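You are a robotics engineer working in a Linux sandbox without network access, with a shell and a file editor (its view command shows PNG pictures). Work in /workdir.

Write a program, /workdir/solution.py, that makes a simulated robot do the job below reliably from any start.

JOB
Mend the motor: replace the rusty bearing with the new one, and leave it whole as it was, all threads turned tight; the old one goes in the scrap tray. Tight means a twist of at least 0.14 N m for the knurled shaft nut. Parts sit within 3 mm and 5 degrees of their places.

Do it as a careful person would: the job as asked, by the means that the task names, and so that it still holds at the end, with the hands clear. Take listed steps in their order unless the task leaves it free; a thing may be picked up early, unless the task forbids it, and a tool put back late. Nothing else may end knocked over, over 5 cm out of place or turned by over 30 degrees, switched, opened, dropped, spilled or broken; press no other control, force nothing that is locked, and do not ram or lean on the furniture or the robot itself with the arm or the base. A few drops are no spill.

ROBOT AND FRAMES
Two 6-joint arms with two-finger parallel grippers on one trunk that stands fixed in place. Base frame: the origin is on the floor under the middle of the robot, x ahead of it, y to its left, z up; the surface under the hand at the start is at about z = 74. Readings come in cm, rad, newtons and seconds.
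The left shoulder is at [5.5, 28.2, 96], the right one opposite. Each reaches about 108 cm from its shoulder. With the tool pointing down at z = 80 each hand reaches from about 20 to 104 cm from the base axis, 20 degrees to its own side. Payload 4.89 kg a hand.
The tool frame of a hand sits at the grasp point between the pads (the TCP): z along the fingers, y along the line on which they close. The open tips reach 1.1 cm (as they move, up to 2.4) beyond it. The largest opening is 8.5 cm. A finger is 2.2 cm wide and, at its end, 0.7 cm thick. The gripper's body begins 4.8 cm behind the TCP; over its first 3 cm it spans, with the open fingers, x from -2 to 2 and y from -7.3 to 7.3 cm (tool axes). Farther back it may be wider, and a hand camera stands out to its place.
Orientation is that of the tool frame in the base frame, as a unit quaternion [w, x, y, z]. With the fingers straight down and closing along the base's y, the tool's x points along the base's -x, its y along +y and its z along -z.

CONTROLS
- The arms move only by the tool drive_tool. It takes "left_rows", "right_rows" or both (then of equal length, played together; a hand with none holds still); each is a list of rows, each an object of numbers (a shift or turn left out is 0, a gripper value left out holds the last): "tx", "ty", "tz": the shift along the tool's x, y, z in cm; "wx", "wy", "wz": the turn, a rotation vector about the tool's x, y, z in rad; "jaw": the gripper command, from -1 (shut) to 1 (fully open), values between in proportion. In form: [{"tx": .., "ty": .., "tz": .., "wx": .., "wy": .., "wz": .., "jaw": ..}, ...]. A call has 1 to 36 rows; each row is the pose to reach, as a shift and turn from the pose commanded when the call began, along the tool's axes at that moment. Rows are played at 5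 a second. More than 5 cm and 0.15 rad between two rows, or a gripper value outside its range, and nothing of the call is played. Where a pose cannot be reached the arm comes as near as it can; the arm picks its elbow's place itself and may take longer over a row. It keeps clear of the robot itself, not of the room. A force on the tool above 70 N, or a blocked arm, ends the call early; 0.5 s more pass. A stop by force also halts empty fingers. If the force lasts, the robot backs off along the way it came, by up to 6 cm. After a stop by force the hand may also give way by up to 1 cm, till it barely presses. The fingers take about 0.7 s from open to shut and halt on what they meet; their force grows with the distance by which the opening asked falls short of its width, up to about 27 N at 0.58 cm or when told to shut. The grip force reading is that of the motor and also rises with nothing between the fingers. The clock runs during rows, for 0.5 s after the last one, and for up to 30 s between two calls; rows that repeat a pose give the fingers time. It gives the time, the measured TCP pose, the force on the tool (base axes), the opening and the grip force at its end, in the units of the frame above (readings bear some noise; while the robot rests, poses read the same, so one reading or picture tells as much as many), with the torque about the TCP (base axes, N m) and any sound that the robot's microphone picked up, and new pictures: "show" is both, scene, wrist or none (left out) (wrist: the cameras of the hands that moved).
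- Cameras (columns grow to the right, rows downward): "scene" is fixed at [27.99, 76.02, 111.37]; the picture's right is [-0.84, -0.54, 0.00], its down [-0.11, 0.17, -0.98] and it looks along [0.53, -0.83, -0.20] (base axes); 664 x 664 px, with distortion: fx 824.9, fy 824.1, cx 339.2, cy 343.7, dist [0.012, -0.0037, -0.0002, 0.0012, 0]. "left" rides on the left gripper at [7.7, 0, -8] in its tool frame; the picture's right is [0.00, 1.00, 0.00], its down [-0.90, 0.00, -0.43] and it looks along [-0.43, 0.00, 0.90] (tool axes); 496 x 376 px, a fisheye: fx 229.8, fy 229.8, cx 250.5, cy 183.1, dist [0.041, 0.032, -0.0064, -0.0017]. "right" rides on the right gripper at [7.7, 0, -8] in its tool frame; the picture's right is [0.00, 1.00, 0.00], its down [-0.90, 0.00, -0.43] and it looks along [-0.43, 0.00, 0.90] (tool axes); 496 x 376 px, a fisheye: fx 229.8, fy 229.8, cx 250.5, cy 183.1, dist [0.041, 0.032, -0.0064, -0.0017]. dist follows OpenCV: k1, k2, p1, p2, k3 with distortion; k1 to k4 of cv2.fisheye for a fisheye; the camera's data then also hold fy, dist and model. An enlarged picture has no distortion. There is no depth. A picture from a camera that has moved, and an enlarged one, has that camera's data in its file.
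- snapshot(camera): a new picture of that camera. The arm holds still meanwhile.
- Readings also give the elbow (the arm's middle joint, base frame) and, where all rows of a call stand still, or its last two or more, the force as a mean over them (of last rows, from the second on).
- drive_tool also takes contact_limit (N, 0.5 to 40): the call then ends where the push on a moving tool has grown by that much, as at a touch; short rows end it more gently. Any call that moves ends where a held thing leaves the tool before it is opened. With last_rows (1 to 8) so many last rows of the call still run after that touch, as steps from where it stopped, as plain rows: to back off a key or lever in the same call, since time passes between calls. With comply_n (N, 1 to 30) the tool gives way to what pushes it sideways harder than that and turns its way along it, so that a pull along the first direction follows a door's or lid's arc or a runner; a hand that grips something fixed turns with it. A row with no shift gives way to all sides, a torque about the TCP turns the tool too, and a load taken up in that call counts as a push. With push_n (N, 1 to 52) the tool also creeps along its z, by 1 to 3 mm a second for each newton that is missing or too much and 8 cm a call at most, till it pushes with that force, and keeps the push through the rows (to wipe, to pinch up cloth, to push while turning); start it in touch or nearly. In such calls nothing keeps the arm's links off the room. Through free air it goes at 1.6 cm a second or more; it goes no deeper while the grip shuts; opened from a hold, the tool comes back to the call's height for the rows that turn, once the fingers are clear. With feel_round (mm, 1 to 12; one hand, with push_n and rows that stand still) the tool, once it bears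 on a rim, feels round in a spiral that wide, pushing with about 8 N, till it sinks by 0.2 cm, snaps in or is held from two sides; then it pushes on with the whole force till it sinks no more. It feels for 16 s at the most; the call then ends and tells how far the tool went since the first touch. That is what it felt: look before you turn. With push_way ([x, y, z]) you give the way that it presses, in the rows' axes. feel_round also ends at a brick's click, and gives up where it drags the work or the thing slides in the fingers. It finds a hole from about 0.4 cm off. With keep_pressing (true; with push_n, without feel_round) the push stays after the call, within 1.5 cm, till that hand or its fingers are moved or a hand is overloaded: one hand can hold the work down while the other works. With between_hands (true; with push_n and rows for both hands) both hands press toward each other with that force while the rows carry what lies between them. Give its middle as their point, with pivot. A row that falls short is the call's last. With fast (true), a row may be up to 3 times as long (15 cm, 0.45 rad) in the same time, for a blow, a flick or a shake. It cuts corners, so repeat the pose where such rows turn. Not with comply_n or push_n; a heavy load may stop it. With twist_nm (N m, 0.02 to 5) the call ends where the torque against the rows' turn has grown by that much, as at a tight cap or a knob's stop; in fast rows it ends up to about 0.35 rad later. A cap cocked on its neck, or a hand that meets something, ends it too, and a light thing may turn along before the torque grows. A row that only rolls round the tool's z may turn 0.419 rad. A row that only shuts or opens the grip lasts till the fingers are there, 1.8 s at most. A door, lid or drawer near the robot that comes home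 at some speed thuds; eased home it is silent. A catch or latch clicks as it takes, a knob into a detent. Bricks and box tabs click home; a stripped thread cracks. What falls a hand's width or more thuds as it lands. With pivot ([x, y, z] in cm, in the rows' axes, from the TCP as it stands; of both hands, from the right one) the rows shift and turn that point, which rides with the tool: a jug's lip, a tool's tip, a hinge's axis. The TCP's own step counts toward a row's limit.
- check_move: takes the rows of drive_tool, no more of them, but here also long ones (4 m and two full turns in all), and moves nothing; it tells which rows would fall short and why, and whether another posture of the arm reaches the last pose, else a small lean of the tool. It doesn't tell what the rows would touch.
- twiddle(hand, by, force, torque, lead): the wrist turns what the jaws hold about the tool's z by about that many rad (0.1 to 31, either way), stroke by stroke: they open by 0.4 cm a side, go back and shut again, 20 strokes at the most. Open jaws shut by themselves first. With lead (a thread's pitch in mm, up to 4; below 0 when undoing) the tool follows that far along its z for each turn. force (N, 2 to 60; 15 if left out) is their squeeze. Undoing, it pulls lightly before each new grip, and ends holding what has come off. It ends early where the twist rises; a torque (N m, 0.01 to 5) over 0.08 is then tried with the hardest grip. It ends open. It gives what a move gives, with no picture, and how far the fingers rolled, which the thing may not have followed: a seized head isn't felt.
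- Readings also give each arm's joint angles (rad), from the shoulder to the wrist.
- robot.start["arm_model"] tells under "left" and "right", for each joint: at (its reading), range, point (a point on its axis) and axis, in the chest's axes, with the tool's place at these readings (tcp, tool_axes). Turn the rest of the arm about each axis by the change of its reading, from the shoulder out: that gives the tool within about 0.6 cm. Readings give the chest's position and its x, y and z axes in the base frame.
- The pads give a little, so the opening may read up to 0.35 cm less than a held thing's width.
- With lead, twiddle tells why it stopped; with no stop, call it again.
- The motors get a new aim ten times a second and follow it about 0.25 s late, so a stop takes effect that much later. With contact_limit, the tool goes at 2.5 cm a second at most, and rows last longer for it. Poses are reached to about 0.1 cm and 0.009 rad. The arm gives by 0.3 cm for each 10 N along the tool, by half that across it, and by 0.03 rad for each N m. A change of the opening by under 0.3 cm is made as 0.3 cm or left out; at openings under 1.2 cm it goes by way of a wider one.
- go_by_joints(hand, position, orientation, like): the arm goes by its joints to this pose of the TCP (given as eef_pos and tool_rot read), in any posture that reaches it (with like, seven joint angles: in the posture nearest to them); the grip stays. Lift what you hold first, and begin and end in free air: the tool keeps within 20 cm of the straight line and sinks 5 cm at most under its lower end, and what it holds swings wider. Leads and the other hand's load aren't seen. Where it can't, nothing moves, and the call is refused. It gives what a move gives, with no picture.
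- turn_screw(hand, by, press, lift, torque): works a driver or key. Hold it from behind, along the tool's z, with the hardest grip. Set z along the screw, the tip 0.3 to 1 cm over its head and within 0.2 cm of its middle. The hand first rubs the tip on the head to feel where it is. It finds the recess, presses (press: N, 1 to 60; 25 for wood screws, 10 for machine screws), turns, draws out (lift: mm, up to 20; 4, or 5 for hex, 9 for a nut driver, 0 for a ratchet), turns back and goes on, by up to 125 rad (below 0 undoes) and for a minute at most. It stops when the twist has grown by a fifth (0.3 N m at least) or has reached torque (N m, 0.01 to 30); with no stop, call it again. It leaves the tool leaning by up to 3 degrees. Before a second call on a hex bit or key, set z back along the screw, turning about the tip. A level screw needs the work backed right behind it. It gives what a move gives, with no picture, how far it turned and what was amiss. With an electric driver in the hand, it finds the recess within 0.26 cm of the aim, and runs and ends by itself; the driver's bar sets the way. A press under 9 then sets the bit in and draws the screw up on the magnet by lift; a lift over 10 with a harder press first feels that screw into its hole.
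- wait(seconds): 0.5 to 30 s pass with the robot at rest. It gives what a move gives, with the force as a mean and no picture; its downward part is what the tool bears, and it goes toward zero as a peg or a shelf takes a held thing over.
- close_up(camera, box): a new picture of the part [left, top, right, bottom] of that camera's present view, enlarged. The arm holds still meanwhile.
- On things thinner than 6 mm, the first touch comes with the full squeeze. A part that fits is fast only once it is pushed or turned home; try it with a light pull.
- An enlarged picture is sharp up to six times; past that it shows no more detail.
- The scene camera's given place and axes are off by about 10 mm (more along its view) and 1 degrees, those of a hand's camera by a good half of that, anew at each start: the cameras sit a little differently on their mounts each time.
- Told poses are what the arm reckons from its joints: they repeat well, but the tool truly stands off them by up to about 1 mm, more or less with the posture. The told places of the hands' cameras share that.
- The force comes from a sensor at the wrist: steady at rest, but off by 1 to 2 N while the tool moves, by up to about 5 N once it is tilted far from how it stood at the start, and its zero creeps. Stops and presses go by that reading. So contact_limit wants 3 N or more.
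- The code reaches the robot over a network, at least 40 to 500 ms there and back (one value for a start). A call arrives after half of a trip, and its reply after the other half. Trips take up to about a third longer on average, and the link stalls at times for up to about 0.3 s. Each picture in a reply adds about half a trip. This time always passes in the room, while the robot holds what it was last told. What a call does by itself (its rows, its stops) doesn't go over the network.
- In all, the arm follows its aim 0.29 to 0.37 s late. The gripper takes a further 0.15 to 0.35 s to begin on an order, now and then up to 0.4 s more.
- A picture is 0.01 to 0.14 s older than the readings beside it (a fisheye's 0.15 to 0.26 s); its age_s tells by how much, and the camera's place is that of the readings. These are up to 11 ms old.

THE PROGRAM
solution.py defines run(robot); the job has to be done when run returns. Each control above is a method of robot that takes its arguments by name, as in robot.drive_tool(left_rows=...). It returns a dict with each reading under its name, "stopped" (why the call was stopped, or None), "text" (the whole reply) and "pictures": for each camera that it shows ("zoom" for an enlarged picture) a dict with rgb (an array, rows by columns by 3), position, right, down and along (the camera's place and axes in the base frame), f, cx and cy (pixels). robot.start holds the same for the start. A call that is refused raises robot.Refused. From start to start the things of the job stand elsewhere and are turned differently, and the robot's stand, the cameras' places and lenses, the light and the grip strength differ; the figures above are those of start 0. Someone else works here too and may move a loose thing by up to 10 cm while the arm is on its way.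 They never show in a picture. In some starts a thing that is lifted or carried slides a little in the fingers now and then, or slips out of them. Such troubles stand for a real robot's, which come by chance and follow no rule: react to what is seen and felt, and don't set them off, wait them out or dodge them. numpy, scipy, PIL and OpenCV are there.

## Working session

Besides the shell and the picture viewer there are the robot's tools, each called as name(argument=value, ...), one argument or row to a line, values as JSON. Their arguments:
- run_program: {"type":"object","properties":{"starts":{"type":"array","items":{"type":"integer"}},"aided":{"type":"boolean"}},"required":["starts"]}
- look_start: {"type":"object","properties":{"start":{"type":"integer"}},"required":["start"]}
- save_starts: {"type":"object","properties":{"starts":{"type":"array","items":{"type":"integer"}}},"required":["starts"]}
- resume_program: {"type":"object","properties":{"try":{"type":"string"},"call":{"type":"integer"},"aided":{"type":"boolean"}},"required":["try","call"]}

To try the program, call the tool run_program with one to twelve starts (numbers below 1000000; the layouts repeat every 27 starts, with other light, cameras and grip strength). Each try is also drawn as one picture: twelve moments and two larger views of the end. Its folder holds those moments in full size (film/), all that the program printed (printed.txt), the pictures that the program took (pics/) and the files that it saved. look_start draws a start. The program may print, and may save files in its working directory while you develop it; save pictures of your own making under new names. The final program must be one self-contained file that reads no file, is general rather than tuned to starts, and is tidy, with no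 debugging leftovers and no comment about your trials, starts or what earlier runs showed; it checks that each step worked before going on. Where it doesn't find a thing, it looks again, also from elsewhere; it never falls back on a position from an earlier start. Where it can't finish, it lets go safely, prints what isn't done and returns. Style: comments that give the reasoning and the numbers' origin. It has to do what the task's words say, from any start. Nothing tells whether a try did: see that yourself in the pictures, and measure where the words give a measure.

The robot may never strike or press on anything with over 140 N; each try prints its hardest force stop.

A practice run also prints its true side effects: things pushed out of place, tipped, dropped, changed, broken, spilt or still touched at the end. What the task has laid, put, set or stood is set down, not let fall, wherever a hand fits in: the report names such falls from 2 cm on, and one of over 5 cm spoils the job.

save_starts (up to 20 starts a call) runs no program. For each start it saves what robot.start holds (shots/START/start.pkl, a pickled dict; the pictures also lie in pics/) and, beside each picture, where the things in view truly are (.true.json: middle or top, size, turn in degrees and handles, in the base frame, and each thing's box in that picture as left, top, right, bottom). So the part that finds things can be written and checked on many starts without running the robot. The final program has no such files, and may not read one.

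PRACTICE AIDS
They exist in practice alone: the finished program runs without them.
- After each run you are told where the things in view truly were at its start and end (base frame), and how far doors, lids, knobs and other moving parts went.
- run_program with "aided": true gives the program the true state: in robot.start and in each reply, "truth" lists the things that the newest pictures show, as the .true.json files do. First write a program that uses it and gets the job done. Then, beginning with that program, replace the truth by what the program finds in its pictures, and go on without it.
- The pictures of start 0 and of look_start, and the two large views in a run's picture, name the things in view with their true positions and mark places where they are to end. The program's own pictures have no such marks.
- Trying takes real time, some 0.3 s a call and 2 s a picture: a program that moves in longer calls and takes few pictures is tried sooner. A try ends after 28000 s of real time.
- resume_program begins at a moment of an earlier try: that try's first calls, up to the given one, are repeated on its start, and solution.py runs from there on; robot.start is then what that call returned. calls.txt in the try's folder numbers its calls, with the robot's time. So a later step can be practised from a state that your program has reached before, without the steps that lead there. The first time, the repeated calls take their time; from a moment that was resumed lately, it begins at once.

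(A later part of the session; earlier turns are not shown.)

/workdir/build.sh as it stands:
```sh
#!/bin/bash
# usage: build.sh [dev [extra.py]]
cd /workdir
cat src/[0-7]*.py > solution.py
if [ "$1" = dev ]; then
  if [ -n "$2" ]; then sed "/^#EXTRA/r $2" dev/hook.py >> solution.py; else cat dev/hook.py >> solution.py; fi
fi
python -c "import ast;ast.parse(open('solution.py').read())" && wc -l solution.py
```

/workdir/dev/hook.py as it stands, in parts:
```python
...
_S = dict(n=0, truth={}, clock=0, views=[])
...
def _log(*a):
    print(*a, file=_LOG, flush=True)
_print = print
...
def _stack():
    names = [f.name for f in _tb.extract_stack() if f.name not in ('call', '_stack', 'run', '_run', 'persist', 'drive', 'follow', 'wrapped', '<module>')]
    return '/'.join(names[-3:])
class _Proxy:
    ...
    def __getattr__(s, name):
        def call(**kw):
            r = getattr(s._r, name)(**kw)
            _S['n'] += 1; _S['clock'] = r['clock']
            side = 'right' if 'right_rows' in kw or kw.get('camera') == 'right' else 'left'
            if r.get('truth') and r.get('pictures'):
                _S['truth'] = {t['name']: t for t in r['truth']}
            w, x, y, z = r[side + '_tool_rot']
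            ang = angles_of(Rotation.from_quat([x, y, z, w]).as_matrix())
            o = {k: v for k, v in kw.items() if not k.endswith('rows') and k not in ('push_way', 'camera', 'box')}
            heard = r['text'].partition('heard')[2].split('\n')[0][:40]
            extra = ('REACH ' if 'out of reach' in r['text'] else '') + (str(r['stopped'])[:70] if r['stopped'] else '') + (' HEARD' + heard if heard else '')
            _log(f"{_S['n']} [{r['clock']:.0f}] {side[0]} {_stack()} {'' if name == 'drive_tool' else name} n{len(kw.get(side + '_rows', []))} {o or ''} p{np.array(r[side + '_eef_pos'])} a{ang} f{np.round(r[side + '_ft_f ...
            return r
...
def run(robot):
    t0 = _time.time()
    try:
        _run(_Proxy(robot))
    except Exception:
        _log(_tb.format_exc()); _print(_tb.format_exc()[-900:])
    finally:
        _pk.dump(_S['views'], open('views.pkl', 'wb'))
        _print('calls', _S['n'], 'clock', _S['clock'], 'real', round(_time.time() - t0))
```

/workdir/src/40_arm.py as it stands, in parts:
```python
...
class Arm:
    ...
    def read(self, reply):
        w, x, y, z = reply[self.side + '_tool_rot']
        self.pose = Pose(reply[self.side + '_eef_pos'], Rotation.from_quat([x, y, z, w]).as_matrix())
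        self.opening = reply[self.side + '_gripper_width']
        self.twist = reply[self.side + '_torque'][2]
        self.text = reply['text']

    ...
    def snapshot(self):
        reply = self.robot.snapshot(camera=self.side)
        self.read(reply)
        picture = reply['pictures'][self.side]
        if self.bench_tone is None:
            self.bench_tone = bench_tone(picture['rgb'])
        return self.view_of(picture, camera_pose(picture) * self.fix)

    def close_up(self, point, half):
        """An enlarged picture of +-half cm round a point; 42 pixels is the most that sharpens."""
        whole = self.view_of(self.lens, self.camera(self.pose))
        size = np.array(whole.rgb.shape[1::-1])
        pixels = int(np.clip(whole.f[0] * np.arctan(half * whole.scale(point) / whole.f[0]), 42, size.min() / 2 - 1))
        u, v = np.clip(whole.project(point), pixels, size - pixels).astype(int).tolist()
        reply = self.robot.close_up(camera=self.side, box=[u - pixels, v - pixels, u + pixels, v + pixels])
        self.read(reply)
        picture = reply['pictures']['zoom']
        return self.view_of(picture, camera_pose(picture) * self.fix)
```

run_program(
  starts=[0,9,21,13],
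  aided=true,
)

```text
start 0: the program ran to its end; ended at 7 s after 3 calls; force stops 0; side effects: none; picture: runs/013_start0/film.png
truly, at the start (base frame, cm): new bearing middle [73.2, 7.2, 74.5], turned -152.0 degrees; motor bell middle [75.5, 17.5, 80.0], turned -90.0 degrees; long propeller middle [75.5, 17.5, 82.4], turned -90.0 degrees; knurled shaft nut middle [75.5, 17.5, 83.7], turned -90.0 degrees; spinner cap middle [75.5, 17.5, 85.6], turned -90.0 degrees; mend scrap top [75.5, -12.5, 74.4], turned -90.0 degrees; round cell middle [59.5, -36.5, 78.1], turned 90.0 degrees; round cell middle [64.5, -36.5, 78.1], turned 90.0 degrees; scrap tray middle [75.5, -12.5, 75.4], turned -90.0 degrees; round cell middle [59.5, -41.5, 78.1], turned 90.0 degrees; motor leaflet middle [90.4, 17.4, 88.2], turned -90.0 degrees; round cell middle [64.5, -41.5, 78.1], turned 90.0 degrees; round cell middle [59.5, -46.5, 78.1], turned 90.0 degrees; cell holder middle [62.0, -44.0, 75.1], turned -90.0 degrees; round cell middle [64.5, -46.5, 78.1], turned 90.0 degrees
truly, at the end (base frame, cm): new bearing middle [73.2, 7.2, 74.5], turned -152.0 degrees; motor bell middle [75.5, 17.5, 80.0], turned -90.0 degrees; long propeller middle [75.5, 17.5, 82.4], turned -90.0 degrees; knurled shaft nut middle [75.5, 17.5, 83.7], turned -90.0 degrees; spinner cap middle [75.5, 17.5, 85.6], turned -90.0 degrees; mend scrap top [75.5, -12.5, 74.4], turned -90.0 degrees; round cell middle [59.5, -41.5, 78.1], turned 90.0 degrees; round cell middle [59.5, -46.5, 78.1], turned 90.0 degrees; round cell middle [59.5, -36.5, 78.1], turned 90.0 degrees; round cell middle [59.5, -51.5, 78.1], turned 90.0 degrees; round cell middle [64.5, -41.5, 78.1], turned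 90.0 degrees; motor leaflet middle [90.4, 17.4, 88.2], turned -90.0 degrees; round cell middle [64.5, -46.5, 78.1], turned 90.0 degrees; round cell middle [64.5, -36.5, 78.1], turned 90.0 degrees; round cell middle [64.5, -51.5, 78.1], turned 90.0 degrees; cell holder middle [62.0, -44.0, 75.1], turned -90.0 degrees
Traceback (most recent call last):
  File "solution.py", line 1751, in run
    _run(_Proxy(robot))
    ~~~~^^^^^^^^^^^^^^^
  File "solution.py", line 1668, in run
    job.persist(*steps[0][1:])
    ~~~~~~~~~~~^^^^^^^^^^^^^^^
  File "solution.py", line 1344, in persist
    if step(*parts):
       ~~~~^^^^^^^^
  File "solution.py", line 1359, in get_bearings
    view = self.overview((x, y), 32)
  File "solution.py", line 955, in overview
    view = self.arm.snapshot()
  File "solution.py", line 695, in snapshot
    reply = self.robot.snapshot(camera=self.side)
  File "solution.py", line 1700, in call
    _S['n'] += 1; _S['clock'] = r['clock']
                                ~^^^^^^^^^
KeyError: 'clock'

calls 3 clock 6.7 real 6

start 9: the program ran to its end; ended at 8 s after 3 calls; force stops 0; side effects: none; picture: runs/013_start9/film.png
truly, at the start (base frame, cm): new bearing middle [77.5, 6.6, 74.5], turned 63.0 degrees; motor bell middle [90.5, 17.5, 80.0], turned -90.0 degrees; long propeller middle [90.5, 17.5, 82.4], turned -90.0 degrees; knurled shaft nut middle [90.5, 17.5, 83.7], turned -90.0 degrees; spinner cap middle [90.5, 17.5, 85.6], turned -90.0 degrees; mend scrap top [90.5, -12.5, 74.4], turned -90.0 degrees
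truly, at the end (base frame, cm): new bearing middle [77.5, 6.6, 74.5], turned 63.0 degrees; motor bell middle [90.5, 17.5, 80.0], turned -90.0 degrees; long propeller middle [90.5, 17.5, 82.4], turned -90.0 degrees; knurled shaft nut middle [90.5, 17.5, 83.7], turned -90.0 degrees; spinner cap middle [90.5, 17.5, 85.6], turned -90.0 degrees; mend scrap top [90.5, -12.5, 74.4], turned -90.0 degrees; round cell middle [74.5, -41.5, 78.1], turned 90.0 degrees; round cell middle [74.5, -46.5, 78.1], turned 90.0 degrees; round cell middle [74.5, -36.5, 78.1], turned 90.0 degrees; round cell middle [74.5, -51.5, 78.1], turned 90.0 degrees; round cell middle [79.5, -41.5, 78.1], turned 90.0 degrees; round cell middle [79.5, -46.5, 78.1], turned 90.0 degrees; cell holder middle [77.0, -44.0, 75.1], turned -90.0 degrees; round cell middle [79.5, -36.5, 78.1], turned 90.0 degrees; round cell middle [79.5, -51.5, 78.1], turned 90.0 degrees; motor leaflet middle [108.6, 16.9, 88.2], turned -85.0 degrees
Traceback (most recent call last):
  File "solution.py", line 1751, in run
    _run(_Proxy(robot))
    ~~~~^^^^^^^^^^^^^^^
  File "solution.py", line 1668, in run
    job.persist(*steps[0][1:])
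    ~~~~~~~~~~~^^^^^^^^^^^^^^^
  File "solution.py", line 1344, in persist
    if step(*parts):
       ~~~~^^^^^^^^
  File "solution.py", line 1359, in get_bearings
    view = self.overview((x, y), 32)
  File "solution.py", line 955, in overview
    view = self.arm.snapshot()
  File "solution.py", line 695, in snapshot
    reply = self.robot.snapshot(camera=self.side)
  File "solution.py", line 1700, in call
    _S['n'] += 1; _S['clock'] = r['clock']
                                ~^^^^^^^^^
KeyError: 'clock'

calls 3 clock 7.2 real 8

start 21: the program ran to its end; ended at 5 s after 3 calls; force stops 0; side effects: none; picture: runs/013_start21/film.png
truly, at the start (base frame, cm): new bearing middle [70.1, 7.9, 74.5], turned -167.0 degrees; motor bell middle [80.5, 7.5, 80.0], turned -90.0 degrees; long propeller middle [80.5, 7.5, 82.4], turned -90.0 degrees; knurled shaft nut middle [80.5, 7.5, 83.7], turned -90.0 degrees; spinner cap middle [80.5, 7.5, 85.6], turned -90.0 degrees; mend scrap top [80.2, -11.8, 74.4], turned 154.0 degrees; scrap tray middle [80.2, -11.8, 75.4], turned 154.0 degrees; round cell middle [64.5, -46.5, 78.1], turned 90.0 degrees; round cell middle [69.5, -46.5, 78.1], turned 90.0 degrees; motor leaflet middle [100.8, 7.9, 88.2], turned -90.0 degrees
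truly, at the end (base frame, cm): new bearing middle [70.1, 7.9, 74.5], turned -167.0 degrees; motor bell middle [80.5, 7.5, 80.0], turned -90.0 degrees; long propeller middle [80.5, 7.5, 82.4], turned -90.0 degrees; knurled shaft nut middle [80.5, 7.5, 83.7], turned -90.0 degrees; spinner cap middle [80.5, 7.5, 85.6], turned -90.0 degrees; mend scrap top [80.2, -11.8, 74.4], turned 154.0 degrees; round cell middle [64.5, -46.5, 78.1], turned 90.0 degrees; round cell middle [64.5, -51.5, 78.1], turned 90.0 degrees; round cell middle [69.5, -46.5, 78.1], turned 90.0 degrees; round cell middle [64.5, -56.5, 78.1], turned 90.0 degrees; round cell middle [69.5, -51.5, 78.1], turned 90.0 degrees; round cell middle [64.5, -61.5, 78.1], turned 90.0 degrees; round cell middle [69.5, -56.5, 78.1], turned 90.0 degrees; cell holder middle [67.0, -54.0, 75.1], turned -90.0 degrees; motor leaflet middle [100.8, 7.9, 88.2], turned -90.0 degrees; link frame middle [80.5, -54.0, 74.8], turned -90.0 degrees
Traceback (most recent call last):
  File "solution.py", line 1751, in run
    _run(_Proxy(robot))
    ~~~~^^^^^^^^^^^^^^^
  File "solution.py", line 1668, in run
    job.persist(*steps[0][1:])
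    ~~~~~~~~~~~^^^^^^^^^^^^^^^
  File "solution.py", line 1344, in persist
    if step(*parts):
       ~~~~^^^^^^^^
  File "solution.py", line 1359, in get_bearings
    view = self.overview((x, y), 32)
  File "solution.py", line 955, in overview
    view = self.arm.snapshot()
  File "solution.py", line 695, in snapshot
    reply = self.robot.snapshot(camera=self.side)
  File "solution.py", line 1700, in call
    _S['n'] += 1; _S['clock'] = r['clock']
                                ~^^^^^^^^^
KeyError: 'clock'

calls 3 clock 5.3 real 5

start 13: the program ran to its end; ended at 6 s after 3 calls; force stops 0; side effects: none; picture: runs/013_start13/film.png
truly, at the start (base frame, cm): new bearing middle [78.6, -22.7, 74.5], turned 118.0 degrees; motor bell middle [85.5, 7.5, 80.0], turned -90.0 degrees; long propeller middle [85.5, 7.5, 82.4], turned -90.0 degrees; knurled shaft nut middle [85.5, 7.5, 83.7], turned -90.0 degrees; spinner cap middle [85.5, 7.5, 85.6], turned -90.0 degrees; mend scrap top [87.2, -7.5, 74.4], turned -178.0 degrees; round cell middle [69.5, -46.5, 78.1], turned 90.0 degrees; round cell middle [74.5, -46.5, 78.1], turned 90.0 degrees; round cell middle [69.5, -51.5, 78.1], turned 90.0 degrees
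truly, at the end (base frame, cm): new bearing middle [78.6, -22.7, 74.5], turned 118.0 degrees; motor bell middle [85.5, 7.5, 80.0], turned -90.0 degrees; long propeller middle [85.5, 7.5, 82.4], turned -90.0 degrees; knurled shaft nut middle [85.5, 7.5, 83.7], turned -90.0 degrees; spinner cap middle [85.5, 7.5, 85.6], turned -90.0 degrees; mend scrap top [87.2, -7.5, 74.4], turned -178.0 degrees; round cell middle [69.5, -46.5, 78.1], turned 90.0 degrees; round cell middle [69.5, -51.5, 78.1], turned 90.0 degrees; round cell middle [69.5, -56.5, 78.1], turned 90.0 degrees; round cell middle [74.5, -46.5, 78.1], turned 90.0 degrees; round cell middle [74.5, -51.5, 78.1], turned 90.0 degrees; round cell middle [69.5, -61.5, 78.1], turned 90.0 degrees; cell holder middle [72.0, -54.0, 75.1], turned -90.0 degrees; round cell middle [74.5, -56.5, 78.1], turned 90.0 degrees; round cell middle [74.5, -61.5, 78.1], turned 90.0 degrees; motor leaflet middle [104.7, 5.9, 88.2], turned -89.0 degrees
Traceback (most recent call last):
  File "solution.py", line 1751, in run
    _run(_Proxy(robot))
    ~~~~^^^^^^^^^^^^^^^
  File "solution.py", line 1668, in run
    job.persist(*steps[0][1:])
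    ~~~~~~~~~~~^^^^^^^^^^^^^^^
  File "solution.py", line 1344, in persist
    if step(*parts):
       ~~~~^^^^^^^^
  File "solution.py", line 1359, in get_bearings
    view = self.overview((x, y), 32)
  File "solution.py", line 955, in overview
    view = self.arm.snapshot()
  File "solution.py", line 695, in snapshot
    reply = self.robot.snapshot(camera=self.side)
  File "solution.py", line 1700, in call
    _S['n'] += 1; _S['clock'] = r['clock']
                                ~^^^^^^^^^
KeyError: 'clock'

calls 3 clock 5.8 real 6
```

```bash
cd /workdir; python - <<'E'
p='src/40_arm.py'; s=open(p).read()
s=s.replace('''        reply = self.robot.snapshot(camera=self.side)
        self.read(reply)
        picture = reply['pictures'][self.side]
''','''        picture = self.robot.snapshot(camera=self.side)['pictures'][self.side]
''')
s=s.replace('''        reply = self.robot.close_up(camera=self.side, box=[u - pixels, v - pixels, u + pixels, v + pixels])
        self.read(reply)
        picture = reply['pictures']['zoom']
''','''        box = [u - pixels, v - pixels, u + pixels, v + pixels]
        picture = self.robot.close_up(camera=self.side, box=box)['pictures']['zoom']
''')
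open(p,'w').write(s)
p='dev/hook.py'; s=open(p).read()
s=s.replace('''            _S['n'] += 1; _S['clock'] = r['clock']
''','''            _S['n'] += 1; _S['clock'] = r.get('clock', _S['clock'])
''')
s=s.replace('''            w, x, y, z = r[side + '_tool_rot']
''','''            if side + '_tool_rot' not in r:
                _log(f"{_S['n']} {side[0]} {_stack()} {name}", r['text'][:200] if _S['n'] < 5 else ''); return r
            w, x, y, z = r[side + '_tool_rot']
''')
s=s.replace("_print(_tb.format_exc()[-900:])","_print(_tb.format_exc()[-350:])")
open(p,'w').write(s)
E
./build.sh dev; cat runs/013_start0/log.txt | head -5
```

```text
1755 solution.py
1 [4] r use/withdraw/travel  n15  p[ 49.98 -42.02 104.03] a[-0.  0.  0.] f[-1. -0. -0.] t0.0 w8.52 g0.0 
2 [7] l get_bearings/overview/travel  n10  p[ 70.04  17.97 105.99] a[-0.  0.  0.] f[-1.  0. -0.] t0.0 w8.52 g0.1 
Traceback (most recent call last):
  File "solution.py", line 1751, in run
    _run(_Proxy(robot))
```

run_program(
  starts=[21],
  aided=true,
)

```text
start 21: the program ran to its end; ended at 656 s after 343 calls; force stops 0; side effects: none; picture: runs/014_start21/film.png
truly, at the start (base frame, cm): new bearing middle [70.1, 7.9, 74.5], turned -167.0 degrees; motor bell middle [80.5, 7.5, 80.0], turned -90.0 degrees; long propeller middle [80.5, 7.5, 82.4], turned -90.0 degrees; knurled shaft nut middle [80.5, 7.5, 83.7], turned -90.0 degrees; spinner cap middle [80.5, 7.5, 85.6], turned -90.0 degrees; mend scrap top [80.2, -11.8, 74.4], turned 154.0 degrees; scrap tray middle [80.2, -11.8, 75.4], turned 154.0 degrees; round cell middle [64.5, -46.5, 78.1], turned 90.0 degrees; round cell middle [69.5, -46.5, 78.1], turned 90.0 degrees; motor leaflet middle [100.8, 7.9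, 88.2], turned -90.0 degrees
truly, at the end (base frame, cm): motor bell middle [80.5, 7.5, 80.0], turned -90.0 degrees; long propeller middle [80.5, 7.5, 82.4], turned -90.0 degrees; knurled shaft nut middle [80.5, 7.5, 83.7], turned -114.0 degrees; spinner cap middle [80.5, 7.5, 85.6], turned -67.0 degrees; rusty bearing middle [80.5, -11.9, 74.9], turned -90.0 degrees; mend scrap top [80.2, -11.8, 74.4], turned 154.0 degrees; round cell middle [64.5, -46.5, 78.1], turned 90.0 degrees; round cell middle [64.5, -51.5, 78.1], turned 90.0 degrees; round cell middle [69.5, -46.5, 78.1], turned 90.0 degrees; round cell middle [64.5, -56.5, 78.1], turned 90.0 degrees; round cell middle [69.5, -51.5, 78.1], turned 90.0 degrees; round cell middle [64.5, -61.5, 78.1], turned 90.0 degrees; round cell middle [69.5, -56.5, 78.1], turned 90.0 degrees; cell holder middle [67.0, -54.0, 75.1], turned -90.0 degrees; red tape gun middle [59.9, 67.2, 76.9], turned 5.0 degrees; link frame middle [80.5, -54.0, 74.8], turned -90.0 degrees
Done: find the motor, the new bearing and the tray
Done: take off the spinner cap
Done: take off the shaft nut
Done: take off the propeller
Done: take off the motor bell
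Done: put the rusty bearing in the tray
Done: put on the new bearing
Done: put on the motor bell
Done: put on the propeller
Done: put on the shaft nut
Trying again: the fingers did not close on the spinner cap.
Looking for the spinner cap.
Done: put on the spinner cap
Done: set the propeller as it was
calls 343 clock 655.8 real 805
```

```bash
cd /workdir/runs/014_start21; cut -c1-200 log.txt | sed -n 1,150p
```

```text
1 [4] r use/withdraw/travel  n14  p[ 49.99 -41.98 104.01] a[0. 0. 0.] f[ 0.  0. -0.] t0.02 w8.51 g0.1 
2 [5] l get_bearings/overview/travel  n6  p[ 69.99  18.   106.04] a[-0.  0.  0.] f[0. 0. 0.] t-0.01 w8.51 g0.1 
3 l get_bearings/overview/snapshot snapshot taken
   # learn 0.2s tray (array([ 79. , -12.5,   0. ]), -30) true []
   # find_plate 0.1s [80.   6.5  0. ]
4 [8] l get_bearings/overview/travel  n6  p[ 76.96  18.5  103.95] a[-0.  0.  0.] f[ 0. -0.  0.] t-0.01 w8.51 g0.1 
5 l get_bearings/overview/snapshot snapshot 
   # learn 0.2s tray (array([ 80. , -13.5,   0. ]), -25) true []
6 [11] l get_bearings/overview/travel  n13  p[ 75.36  -6.36 104.02] a[-0.  0.  0.] f[0. 0. 1.] t-0.01 w8.51 g0.0 
7 l get_bearings/overview/snapshot snapshot 
   # learn 0.2s tray (array([ 80. , -12.5,   0. ]), -25) true [([80.2, -11.8, 75.4], 154.0)]
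   # find_leaflet 0.0s (array([93.03,  6.98,  0.  ]), -2) true [([100.8, 7.9, 88.2], -90.0)]
8 [13] l get_bearings/feel_bench/grip  n1  p[ 75.36  -6.35 104.04] a[-0.  0.  0.] f[0. 1. 0.] t0.01 w2.53 g0.0 
9 [17] l get_bearings/feel_bench/travel  n17  p[78.53 24.53 91.99] a[-0.  0.  0.] f[-0. -0.  0.] t0.01 w2.53 g0.0 
10 [19] l get_bearings/feel_bench/travel  n6  p[78.52 24.42 80.96] a[-0.  0.  0.] f[0. 0. 0.] t0.01 w2.53 g0.0 
11 [22] l get_bearings/feel_bench/lower  n3 {'contact_limit': 5} p[78.57 24.43 76.94] a[-0.  0.  0.] f[0. 0. 0.] t-0.01 w2.53 g0.0 
12 [24] l get_bearings/feel_bench/lower  n15 {'contact_limit': 3} p[78.5  24.41 76.42] a[-0.  0.  0.] f[-0.  0.  2.] t0.01 w2.53 g0.1 stopped in row 8 (left hand): the force on the tool changed by as 
13 [25] l get_bearings/feel_bench/shift  n2  p[78.48 24.44 76.93] a[-0.  0.  0.] f[-0.  0.  0.] t-0.01 w2.53 g0.1 
14 [27] l get_bearings/feel_bench/lower  n15 {'contact_limit': 3} p[78.49 24.43 76.4 ] a[-0.  0.  0.] f[0. 0. 1.] t-0.01 w2.53 g0.1 stopped in row 7 (left hand): the force on the tool changed by as mu
15 [28] l get_bearings/feel_bench/shift  n2  p[78.47 24.43 76.94] a[-0.  0.  0.] f[0. 0. 0.] t0.0 w2.53 g0.0 
16 [30] l get_bearings/feel_bench/shift  n7  p[78.47 24.45 91.87] a[-0.  0.  0.] f[0. 0. 0.] t-0.01 w2.53 g0.1 
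   # feel_bench 0.2s 74.00462753187841
17 [33] l get_bearings/overview/travel  n11  p[74.99  6.51 98.01] a[-0.  0.  0.] f[0. 0. 0.] t-0.01 w2.53 g0.0 
18 [34] l get_bearings/overview/grip  n1  p[75.    6.53 98.02] a[-0.  0.  0.] f[0. 0. 0.] t-0.02 w8.51 g0.1 
19 l get_bearings/overview/snapshot snapshot 
   # learn 0.2s tray (array([ 79.5, -13. ,   0. ]), -25) true [([80.2, -11.8, 75.4], 154.0)]
20 l _run_code/get_bearings/close_up close_up 
      fit spinner cap n1 q0.90 [80.27  6.79 85.82] lean 1
21 [37] l get_bearings/calibrate/travel  n6  p[75.22 14.77 98.65] a[-0.  0.  0.] f[-0.  0.  0.] t-0.01 w8.51 g0.1 
22 l get_bearings/calibrate/close_up close_up 
      fit spinner cap n1 q0.89 [80.13  6.73 85.84] lean 1
23 [40] l get_bearings/calibrate/travel  n9  p[75.32 -1.18 98.61] a[-0.  0.  0.] f[0. 0. 0.] t-0.01 w8.51 g0.1 
24 l get_bearings/calibrate/close_up close_up 
      fit spinner cap n1 q0.89 [80.25  6.85 85.92] lean 0
25 [43] l get_bearings/calibrate/travel  n15  p[80.13  5.8  92.68] a[1.44 0.   0.  ] f[ 0. -0.  0.] t0.0 w8.51 g0.0 
26 l get_bearings/calibrate/close_up close_up 
      fit spinner cap n1 q0.86 [81.08  6.99 85.86] lean 1
27 [49] l get_bearings/calibrate/travel  n24  p[80.1   7.71 92.63] a[-1.22  0.    0.  ] f[0. 0. 0.] t-0.01 w8.51 g0.1 
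28 [50] l get_bearings/calibrate/travel  n3  p[80.12  7.8  92.76] a[-1.45  0.    0.  ] f[ 0. -0.  0.] t0.0 w8.51 g0.1 
29 l get_bearings/calibrate/close_up close_up 
      fit spinner cap n1 q0.86 [79.83  7.67 85.87] lean 1
30 [54] l get_bearings/calibrate/travel  n14  p[79.21  6.76 92.61] a[ 0.01 -0.   -0.  ] f[0. 0. 0.] t-0.03 w8.51 g0.1 
31 l get_bearings/calibrate/close_up close_up 
      fit spinner cap n1 q0.90 [80.16  6.76 85.83] lean 1
   # calibrate 0.9s mid [80.49  7.4  85.65] lean 0 yaw 0.0 ERR [-0.01 -0.1   0.05] ttilt 0 tyaw -90.0 fix [0.64 0.28 0.41] [ 0.2  -0.1  -0.44]
32 [56] l get_bearings/overview/travel  n4  p[76.97  6.46 95.05] a[-0.01 -0.   -0.  ] f[ 0. -0.  0.] t-0.01 w8.51 g0.1 
33 l get_bearings/overview/snapshot snapshot 
   # learn 0.2s tray (array([ 80. , -12.5,   0. ]), -20) true [([80.2, -11.8, 75.4], 154.0)]
34 l _run_code/get_bearings/close_up close_up 
      fit propeller n53 q0.77 [80.5   7.39 82.39] lean 0
35 l _run_code/get_bearings/close_up close_up 
      fit motor bell n4 q0.85 [80.5   7.39 79.98] lean 0
36 [60] l get_bearings/overview/travel  n12  p[74.98 26.56 99.89] a[ 0. -0.  0.] f[ 0. -0.  0.] t0.01 w8.51 g0.2 
37 l get_bearings/overview/snapshot snapshot 
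   # learn 0.2s tray (array([ 80. , -12.5,   0. ]), -20) true []
   # suspects 0.0s [[70.0, 8.0, 75.2], [86.0, 3.5, 75.2], [81.0, 7.0, 75.2]]
38 l get_bearings/spot/close_up close_up 
      fit new bearing n71 q0.84 [70.2   7.77 74.39] lean 0
39 [67] l get_bearings/overview/travel  n20  p[ 71.85 -12.93 100.04] a[ 0.    0.01 -0.  ] f[0. 0. 0.] t-0.02 w8.51 g0.2 
40 l get_bearings/overview/snapshot snapshot 
   # learn 0.2s tray (array([ 80.5, -12. ,   0. ]), -25) true [([80.2, -11.8, 75.4], 154.0)]
   # find_leaflet 0.0s (array([92.99,  7.4 ,  0.  ]), 0) true []
>>>> Done: find the motor, the new bearing and the tray
41 [71] l inspect/look_at/travel  n13  p[80.68  7.32 92.77] a[-0.01 -0.   -0.  ] f[ 0. -0.  0.] t-0.03 w8.51 g0.1 
42 l inspect/look_at/close_up close_up 
      fit spinner cap n1 q0.90 [80.5   7.4  85.65] lean 0
   # inspect 0.4s spinner cap mid [80.5   7.4  85.65] lean 0 yaw -0.0 ERR [ 0.   -0.1   0.05] ttilt 0 tyaw -90.0
43 [73] l take/reach_shaft/grip  n1  p[80.68  7.3  92.79] a[-0.01 -0.   -0.  ] f[ 0. -0.  0.] t-0.03 w3.56 g0.1 
44 [74] l take/reach_shaft/travel  n3  p[80.45  7.41 90.22] a[-0.01 -0.   -0.  ] f[-0.  0. -0.] t-0.01 w3.56 g0.1 
45 [76] l take_off/take/reach_shaft  n3 {'contact_limit': 5} p[80.47  7.41 87.29] a[ 0. -0.  0.] f[-0.  0.  0.] t-0.01 w3.56 g0.0 
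46 [78] l take/close_on/grip  n1  p[80.47  7.45 87.28] a[ 0.    0.01 -0.  ] f[-1.  2.  0.] t0.0 w2.2 g38.1 
47 [79] l take_off/take/shift  n2 {'contact_limit': 35} p[80.46  7.4  88.65] a[ 0.    0.01 -0.  ] f[-0.  0. -0.] t-0.03 w2.2 g37.7  HEARD: pop
   # plan_rest 0.1s [75.94 17.9  76.79] [0. 0. 0.]
48 [82] l park/set_down/travel  n12  p[75.94 17.86 82.34] a[ 0. -0.  0.] f[0. 0. 0.] t-0.02 w2.2 g37.8 
49 l set_down/check_load/close_up close_up 
      fit spinner cap n1 q0.62 [76.4  17.76 80.09] lean 8
   # check_load 0.1s True held [-0.28 -0.09  3.39] mid [76.4  17.76 80.09] lean 8 yaw -0.1 ERR [ 0.4  -0.14 -0.61] ttilt 1 tyaw -90.0
50 [85] l park/set_down/lower  n3 {'contact_limit': 5} p[75.96 17.86 77.94] a[ 0. -0.  0.] f[0. 0. 0.] t-0.02 w2.2 g37.3 
51 [88] l park/set_down/lower  n13 {'contact_limit': 3} p[76.   17.86 76.79] a[ 0. -0.  0.] f[0. 0. 1.] t0.0 w2.2 g38.1 
52 [89] l set_down/release/grip  n1  p[75.99 17.86 76.79] a[ 0.   -0.01  0.  ] f[-0.  0.  0.] t0.0 w3.41 g0.0 
53 [91] l inspect/look_at/travel  n5  p[76.4  17.74 82.31] a[0. 0. 0.] f[ 0. -0.  0.] t0.0 w3.41 g0.1 
54 [93] l inspect/look_at/grip  n1  p[76.41 17.74 82.31] a[0. 0. 0.] f[-0. -0. -0.] t0.0 w3.67 g0.0 
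55 l inspect/look_at/close_up close_up 
      fit spinner cap n1 q0.90 [76.03 17.8  75.18] lean 0
   # inspect 0.4s spinner cap mid [76.05 17.79 75.15] lean 0 yaw -0.1 ERR [ 0.05 -0.11  0.05] ttilt 0 tyaw -90.0
>>>> Done: take off the spinner cap
56 [96] l inspect/look_at/travel  n10  p[80.51  7.39 90.35] a[-0.01  0.    0.  ] f[-0.  0. -0.] t0.0 w3.67 g0.0 
57 [97] l inspect/look_at/grip  n1  p[80.51  7.4  90.36] a[-0.01  0.    0.  ] f[-0.  0.  0.] t0.0 w4.4 g0.0 
58 l inspect/look_at/close_up close_up 
      fit shaft nut n1 q0.78 [80.5   7.41 83.73] lean 0
   # inspect 0.4s shaft nut mid [80.5   7.41 83.73] lean 0 yaw -0.0 ERR [ 0.   -0.09  0.03] ttilt 0 tyaw -90.0
59 [102] l unscrew/reach_shaft/travel  n19  p[80.54  7.37 88.81] a[-1.96  0.    0.  ] f[0. 0. 0.] t0.02 w4.4 g0.0 
60 [104] l take/unscrew/reach_shaft  n3 {'contact_limit': 5} p[80.45  7.42 85.79] a[-1.97  0.    0.  ] f[0. 0. 0.] t-0.01 w4.4 g0.1 
61 [105] l unscrew/close_on/grip  n1  p[80.46  7.41 85.79] a[-1.96 -0.01 -0.  ] f[ 0. -1.  0.] t-0.04 w2.75 g30.7 
62 [108] l take/unscrew/roll  n11  p[80.45  7.53 85.87] a[1.96 0.   0.  ] f[-0.  2.  0.] t-0.06 w2.75 g30.0 
63 [109] l regrip/release/grip  n1  p[80.46  7.44 85.86] a[1.96 0.   0.  ] f[ 0. -0. -0.] t-0.03 w4.0 g0.1 
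64 [112] l unscrew/regrip/roll  n10  p[80.46  7.44 85.85] a[-1.97 -0.   -0.  ] f[0. 0. 0.] t-0.02 w4.0 g0.1 
65 [113] l take/unscrew/regrip  n2  p[80.46  7.44 85.85] a[-1.97 -0.   -0.  ] f[-0. -0.  0.] t-0.02 w4.0 g0.0 
66 [115] l unscrew/close_on/grip  n1  p[80.48  7.43 85.86] a[-1.96 -0.   -0.  ] f[0. 0. 0.] t-0.01 w2.75 g37.4 
67 [118] l take/unscrew/roll  n11  p[80.5   7.52 85.93] a[ 1.97 -0.   -0.  ] f[-1.  3. -0.] t-0.05 w2.75 g37.3 
68 [119] l regrip/release/grip  n1  p[80.5   7.4  85.93] a[ 1.97 -0.    0.  ] f[ 0.  0. -0.] t-0.01 w4.0 g0.1 
69 [122] l unscrew/regrip/roll  n10  p[80.48  7.42 85.97] a[-1.97  0.    0.  ] f[ 0. -0.  0.] t-0.01 w4.0 g0.0 
70 [123] l take/unscrew/regrip  n2  p[80.48  7.43 85.98] a[-1.97  0.   -0.  ] f[ 0. -0.  0.] t-0.02 w4.0 g0.1 
71 [124] l unscrew/close_on/grip  n1  p[80.49  7.42 85.98] a[-1.96 -0.01 -0.  ] f[ 0. -1. -0.] t0.0 w2.75 g31.0 
72 [127] l take/unscrew/roll  n11  p[80.47  7.52 86.07] a[1.97 0.   0.  ] f[-1.  3.  0.] t-0.04 w2.75 g30.5 
73 [128] l regrip/release/grip  n1  p[80.48  7.41 86.05] a[1.97 0.   0.  ] f[ 0. -0.  0.] t-0.03 w4.0 g0.1 
74 [131] l unscrew/regrip/roll  n10  p[80.5   7.41 86.03] a[-1.97 -0.   -0.  ] f[ 0. -0. -0.] t0.0 w4.0 g0.0 
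75 [132] l take/unscrew/regrip  n2  p[80.49  7.41 86.05] a[-1.96 -0.   -0.  ] f[-0. -0.  0.] t0.0 w4.0 g0.0 
76 [133] l unscrew/close_on/grip  n1  p[80.49  7.41 86.05] a[-1.96 -0.   -0.  ] f[ 0. -0. -0.] t-0.01 w2.75 g29.7 
77 [136] l take/unscrew/roll  n11  p[80.46  7.53 86.14] a[ 1.97 -0.    0.  ] f[-1.  3. -0.] t-0.05 w2.75 g29.5 
78 [138] l regrip/release/grip  n1  p[80.48  7.41 86.13] a[ 1.97 -0.    0.  ] f[ 0. -0.  0.] t-0.01 w4.0 g0.1 
79 [140] l unscrew/regrip/roll  n10  p[80.46  7.42 86.1 ] a[-1.97  0.   -0.  ] f[ 0. -0.  0.] t-0.03 w4.0 g0.2 
80 [141] l take/unscrew/regrip  n2  p[80.55  7.4  86.17] a[-1.96 -0.01 -0.  ] f[0. 0. 0.] t-0.05 w4.0 g0.0 
81 [143] l unscrew/close_on/grip  n1  p[80.48  7.4  86.2 ] a[-1.96 -0.   -0.  ] f[-2.  1.  0.] t-0.04 w2.75 g30.2 
82 [146] l take/unscrew/roll  n11  p[80.5   7.53 86.27] a[ 1.97 -0.   -0.  ] f[-1.  5.  0.] t-0.05 w2.75 g37.4 
83 [147] l regrip/release/grip  n1  p[80.5   7.53 86.27] a[ 1.98 -0.   -0.  ] f[0. 0. 0.] t-0.02 w4.0 g0.1 
84 [150] l unscrew/regrip/roll  n10  p[80.49  7.37 86.29] a[-1.97  0.    0.  ] f[0. 0. 0.] t-0.02 w4.0 g0.2 
85 [151] l take/unscrew/regrip  n2  p[80.5   7.39 86.19] a[-1.96 -0.    0.  ] f[0. 0. 0.] t-0.01 w4.0 g0.1 
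86 [152] l unscrew/close_on/grip  n1  p[80.48  7.41 86.19] a[-1.96 -0.01 -0.  ] f[-1.  0.  0.] t-0.01 w2.75 g30.3 
87 [155] l take/unscrew/roll  n11  p[80.46  7.55 86.27] a[1.97 0.   0.  ] f[-0.  3.  1.] t-0.01 w2.75 g30.3 
88 [157] l regrip/release/grip  n1  p[80.44  7.44 86.24] a[ 1.96  0.   -0.  ] f[ 0. -0.  0.] t0.0 w4.0 g0.0 
89 [159] l unscrew/regrip/roll  n10  p[80.51  7.41 86.24] a[-1.96 -0.   -0.  ] f[ 0. -0.  0.] t-0.03 w4.0 g0.0 
90 [160] l take/unscrew/regrip  n2  p[80.51  7.41 86.22] a[-1.96 -0.   -0.  ] f[-0.  0.  0.] t-0.03 w4.0 g0.0 
91 [162] l unscrew/close_on/grip  n1  p[80.48  7.43 86.22] a[-1.96 -0.    0.  ] f[-2.  1.  0.] t-0.03 w2.75 g30.2 
92 [165] l take/unscrew/roll  n11  p[80.48  7.48 86.3 ] a[ 1.97 -0.    0.  ] f[-1.  3.  0.] t-0.07 w2.75 g29.7 
93 [166] l regrip/release/grip  n1  p[80.5   7.38 86.29] a[ 1.97 -0.    0.  ] f[-0.  0.  0.] t-0.02 w4.0 g0.0 
94 [169] l unscrew/regrip/roll  n10  p[80.49  7.38 86.31] a[-1.97 -0.   -0.  ] f[0. 0. 0.] t-0.03 w4.0 g0.0 
95 [170] l take/unscrew/regrip  n2  p[80.49  7.38 86.31] a[-1.96 -0.   -0.  ] f[0. 0. 0.] t-0.02 w4.0 g0.0 
96 [171] l unscrew/close_on/grip  n1  p[80.45  7.38 86.44] a[-1.96 -0.    0.  ] f[0. 0. 0.] t-0.01 w2.75 g30.8 
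97 [174] l take/unscrew/roll  n11  p[80.47  7.52 86.5 ] a[ 1.97 -0.    0.  ] f[-1.  2.  1.] t-0.05 w2.75 g30.2 
98 [175] l regrip/release/grip  n1  p[80.48  7.43 86.41] a[ 1.97 -0.    0.  ] f[-0.  0.  0.] t-0.03 w4.0 g0.0 
99 [178] l unscrew/regrip/roll  n10  p[80.49  7.43 86.51] a[-1.97 -0.    0.  ] f[0. 0. 0.] t-0.02 w4.0 g0.2 
100 [179] l take/unscrew/regrip  n2  p[80.5   7.43 86.36] a[-1.96 -0.    0.  ] f[-0. -0.  0.] t-0.01 w4.0 g0.0 
101 [180] l unscrew/close_on/grip  n1  p[80.5   7.43 86.37] a[-1.96 -0.    0.  ] f[-0. -0.  0.] t-0.01 w2.75 g29.8 
102 [183] l take/unscrew/roll  n11  p[80.49  7.51 86.45] a[1.97 0.   0.  ] f[-0.  3.  0.] t-0.04 w2.75 g29.8 
103 [185] l regrip/release/grip  n1  p[80.49  7.4  86.47] a[1.97 0.   0.  ] f[0. 0. 0.] t-0.02 w4.0 g0.0 
104 [187] l unscrew/regrip/roll  n10  p[80.48  7.42 86.43] a[-1.97  0.    0.  ] f[0. 0. 0.] t-0.02 w4.0 g0.1 
105 [188] l take/unscrew/regrip  n2  p[80.48  7.41 86.51] a[-1.96 -0.   -0.  ] f[ 0. -0. -0.] t-0.03 w4.0 g0.0 
106 [190] l unscrew/close_on/grip  n1  p[80.49  7.41 86.51] a[-1.96 -0.   -0.  ] f[ 1. -0.  0.] t-0.04 w2.75 g30.1 
107 [193] l take/unscrew/roll  n11  p[80.47  7.48 86.59] a[ 1.97 -0.    0.  ] f[-0.  3. -0.] t-0.04 w2.75 g30.0 
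108 [195] l take/unscrew/shift  n7 {'contact_limit': 6} p[80.48  7.43 87.18] a[ 1.97 -0.    0.  ] f[ 0.  3. -2.] t-0.04 w2.75 g30.2 
109 [196] l take_off/take/shift  n2 {'contact_limit': 35} p[80.47  7.39 88.77] a[1.97 0.   0.  ] f[ 0. -0. -0.] t-0.01 w2.75 g30.2 
110 [198] l take_off/take/roll  n5  p[80.47  7.41 88.77] a[ 0. -0. -0.] f[ 0. -0. -0.] t0.0 w2.75 g30.0 
   # plan_rest 0.0s [72.99 -0.1  76.41] [0. 0. 0.]
111 [201] l park/set_down/travel  n10  p[72.93 -0.12 80.88] a[-0. -0. -0.] f[ 0. -0. -0.] t-0.01 w2.75 g29.8 
112 l set_down/check_load/close_up close_up 
      fit shaft nut n1 q0.80 [72.89 -0.19 78.77] lean 0
   # check_load 0.1s True held [ 0.05 -0.07  2.81] mid [72.89 -0.19 78.77] lean 0 yaw 112.2 ERR [-0.01 -0.09 -0.03] ttilt 0 tyaw -112.0
113 [203] l park/set_down/lower  n3 {'contact_limit': 5} p[72.98 -0.13 76.92] a[-0. -0. -0.] f[ 0. -0.  0.] t0.0 w2.75 g30.4 
114 [205] l park/set_down/lower  n14 {'contact_limit': 3} p[73.   -0.15 76.76] a[-0. -0. -0.] f[ 0. -0.  1.] t0.0 w2.75 g30.5 stopped in row 5 (left hand): the force on the tool changed by as much
```

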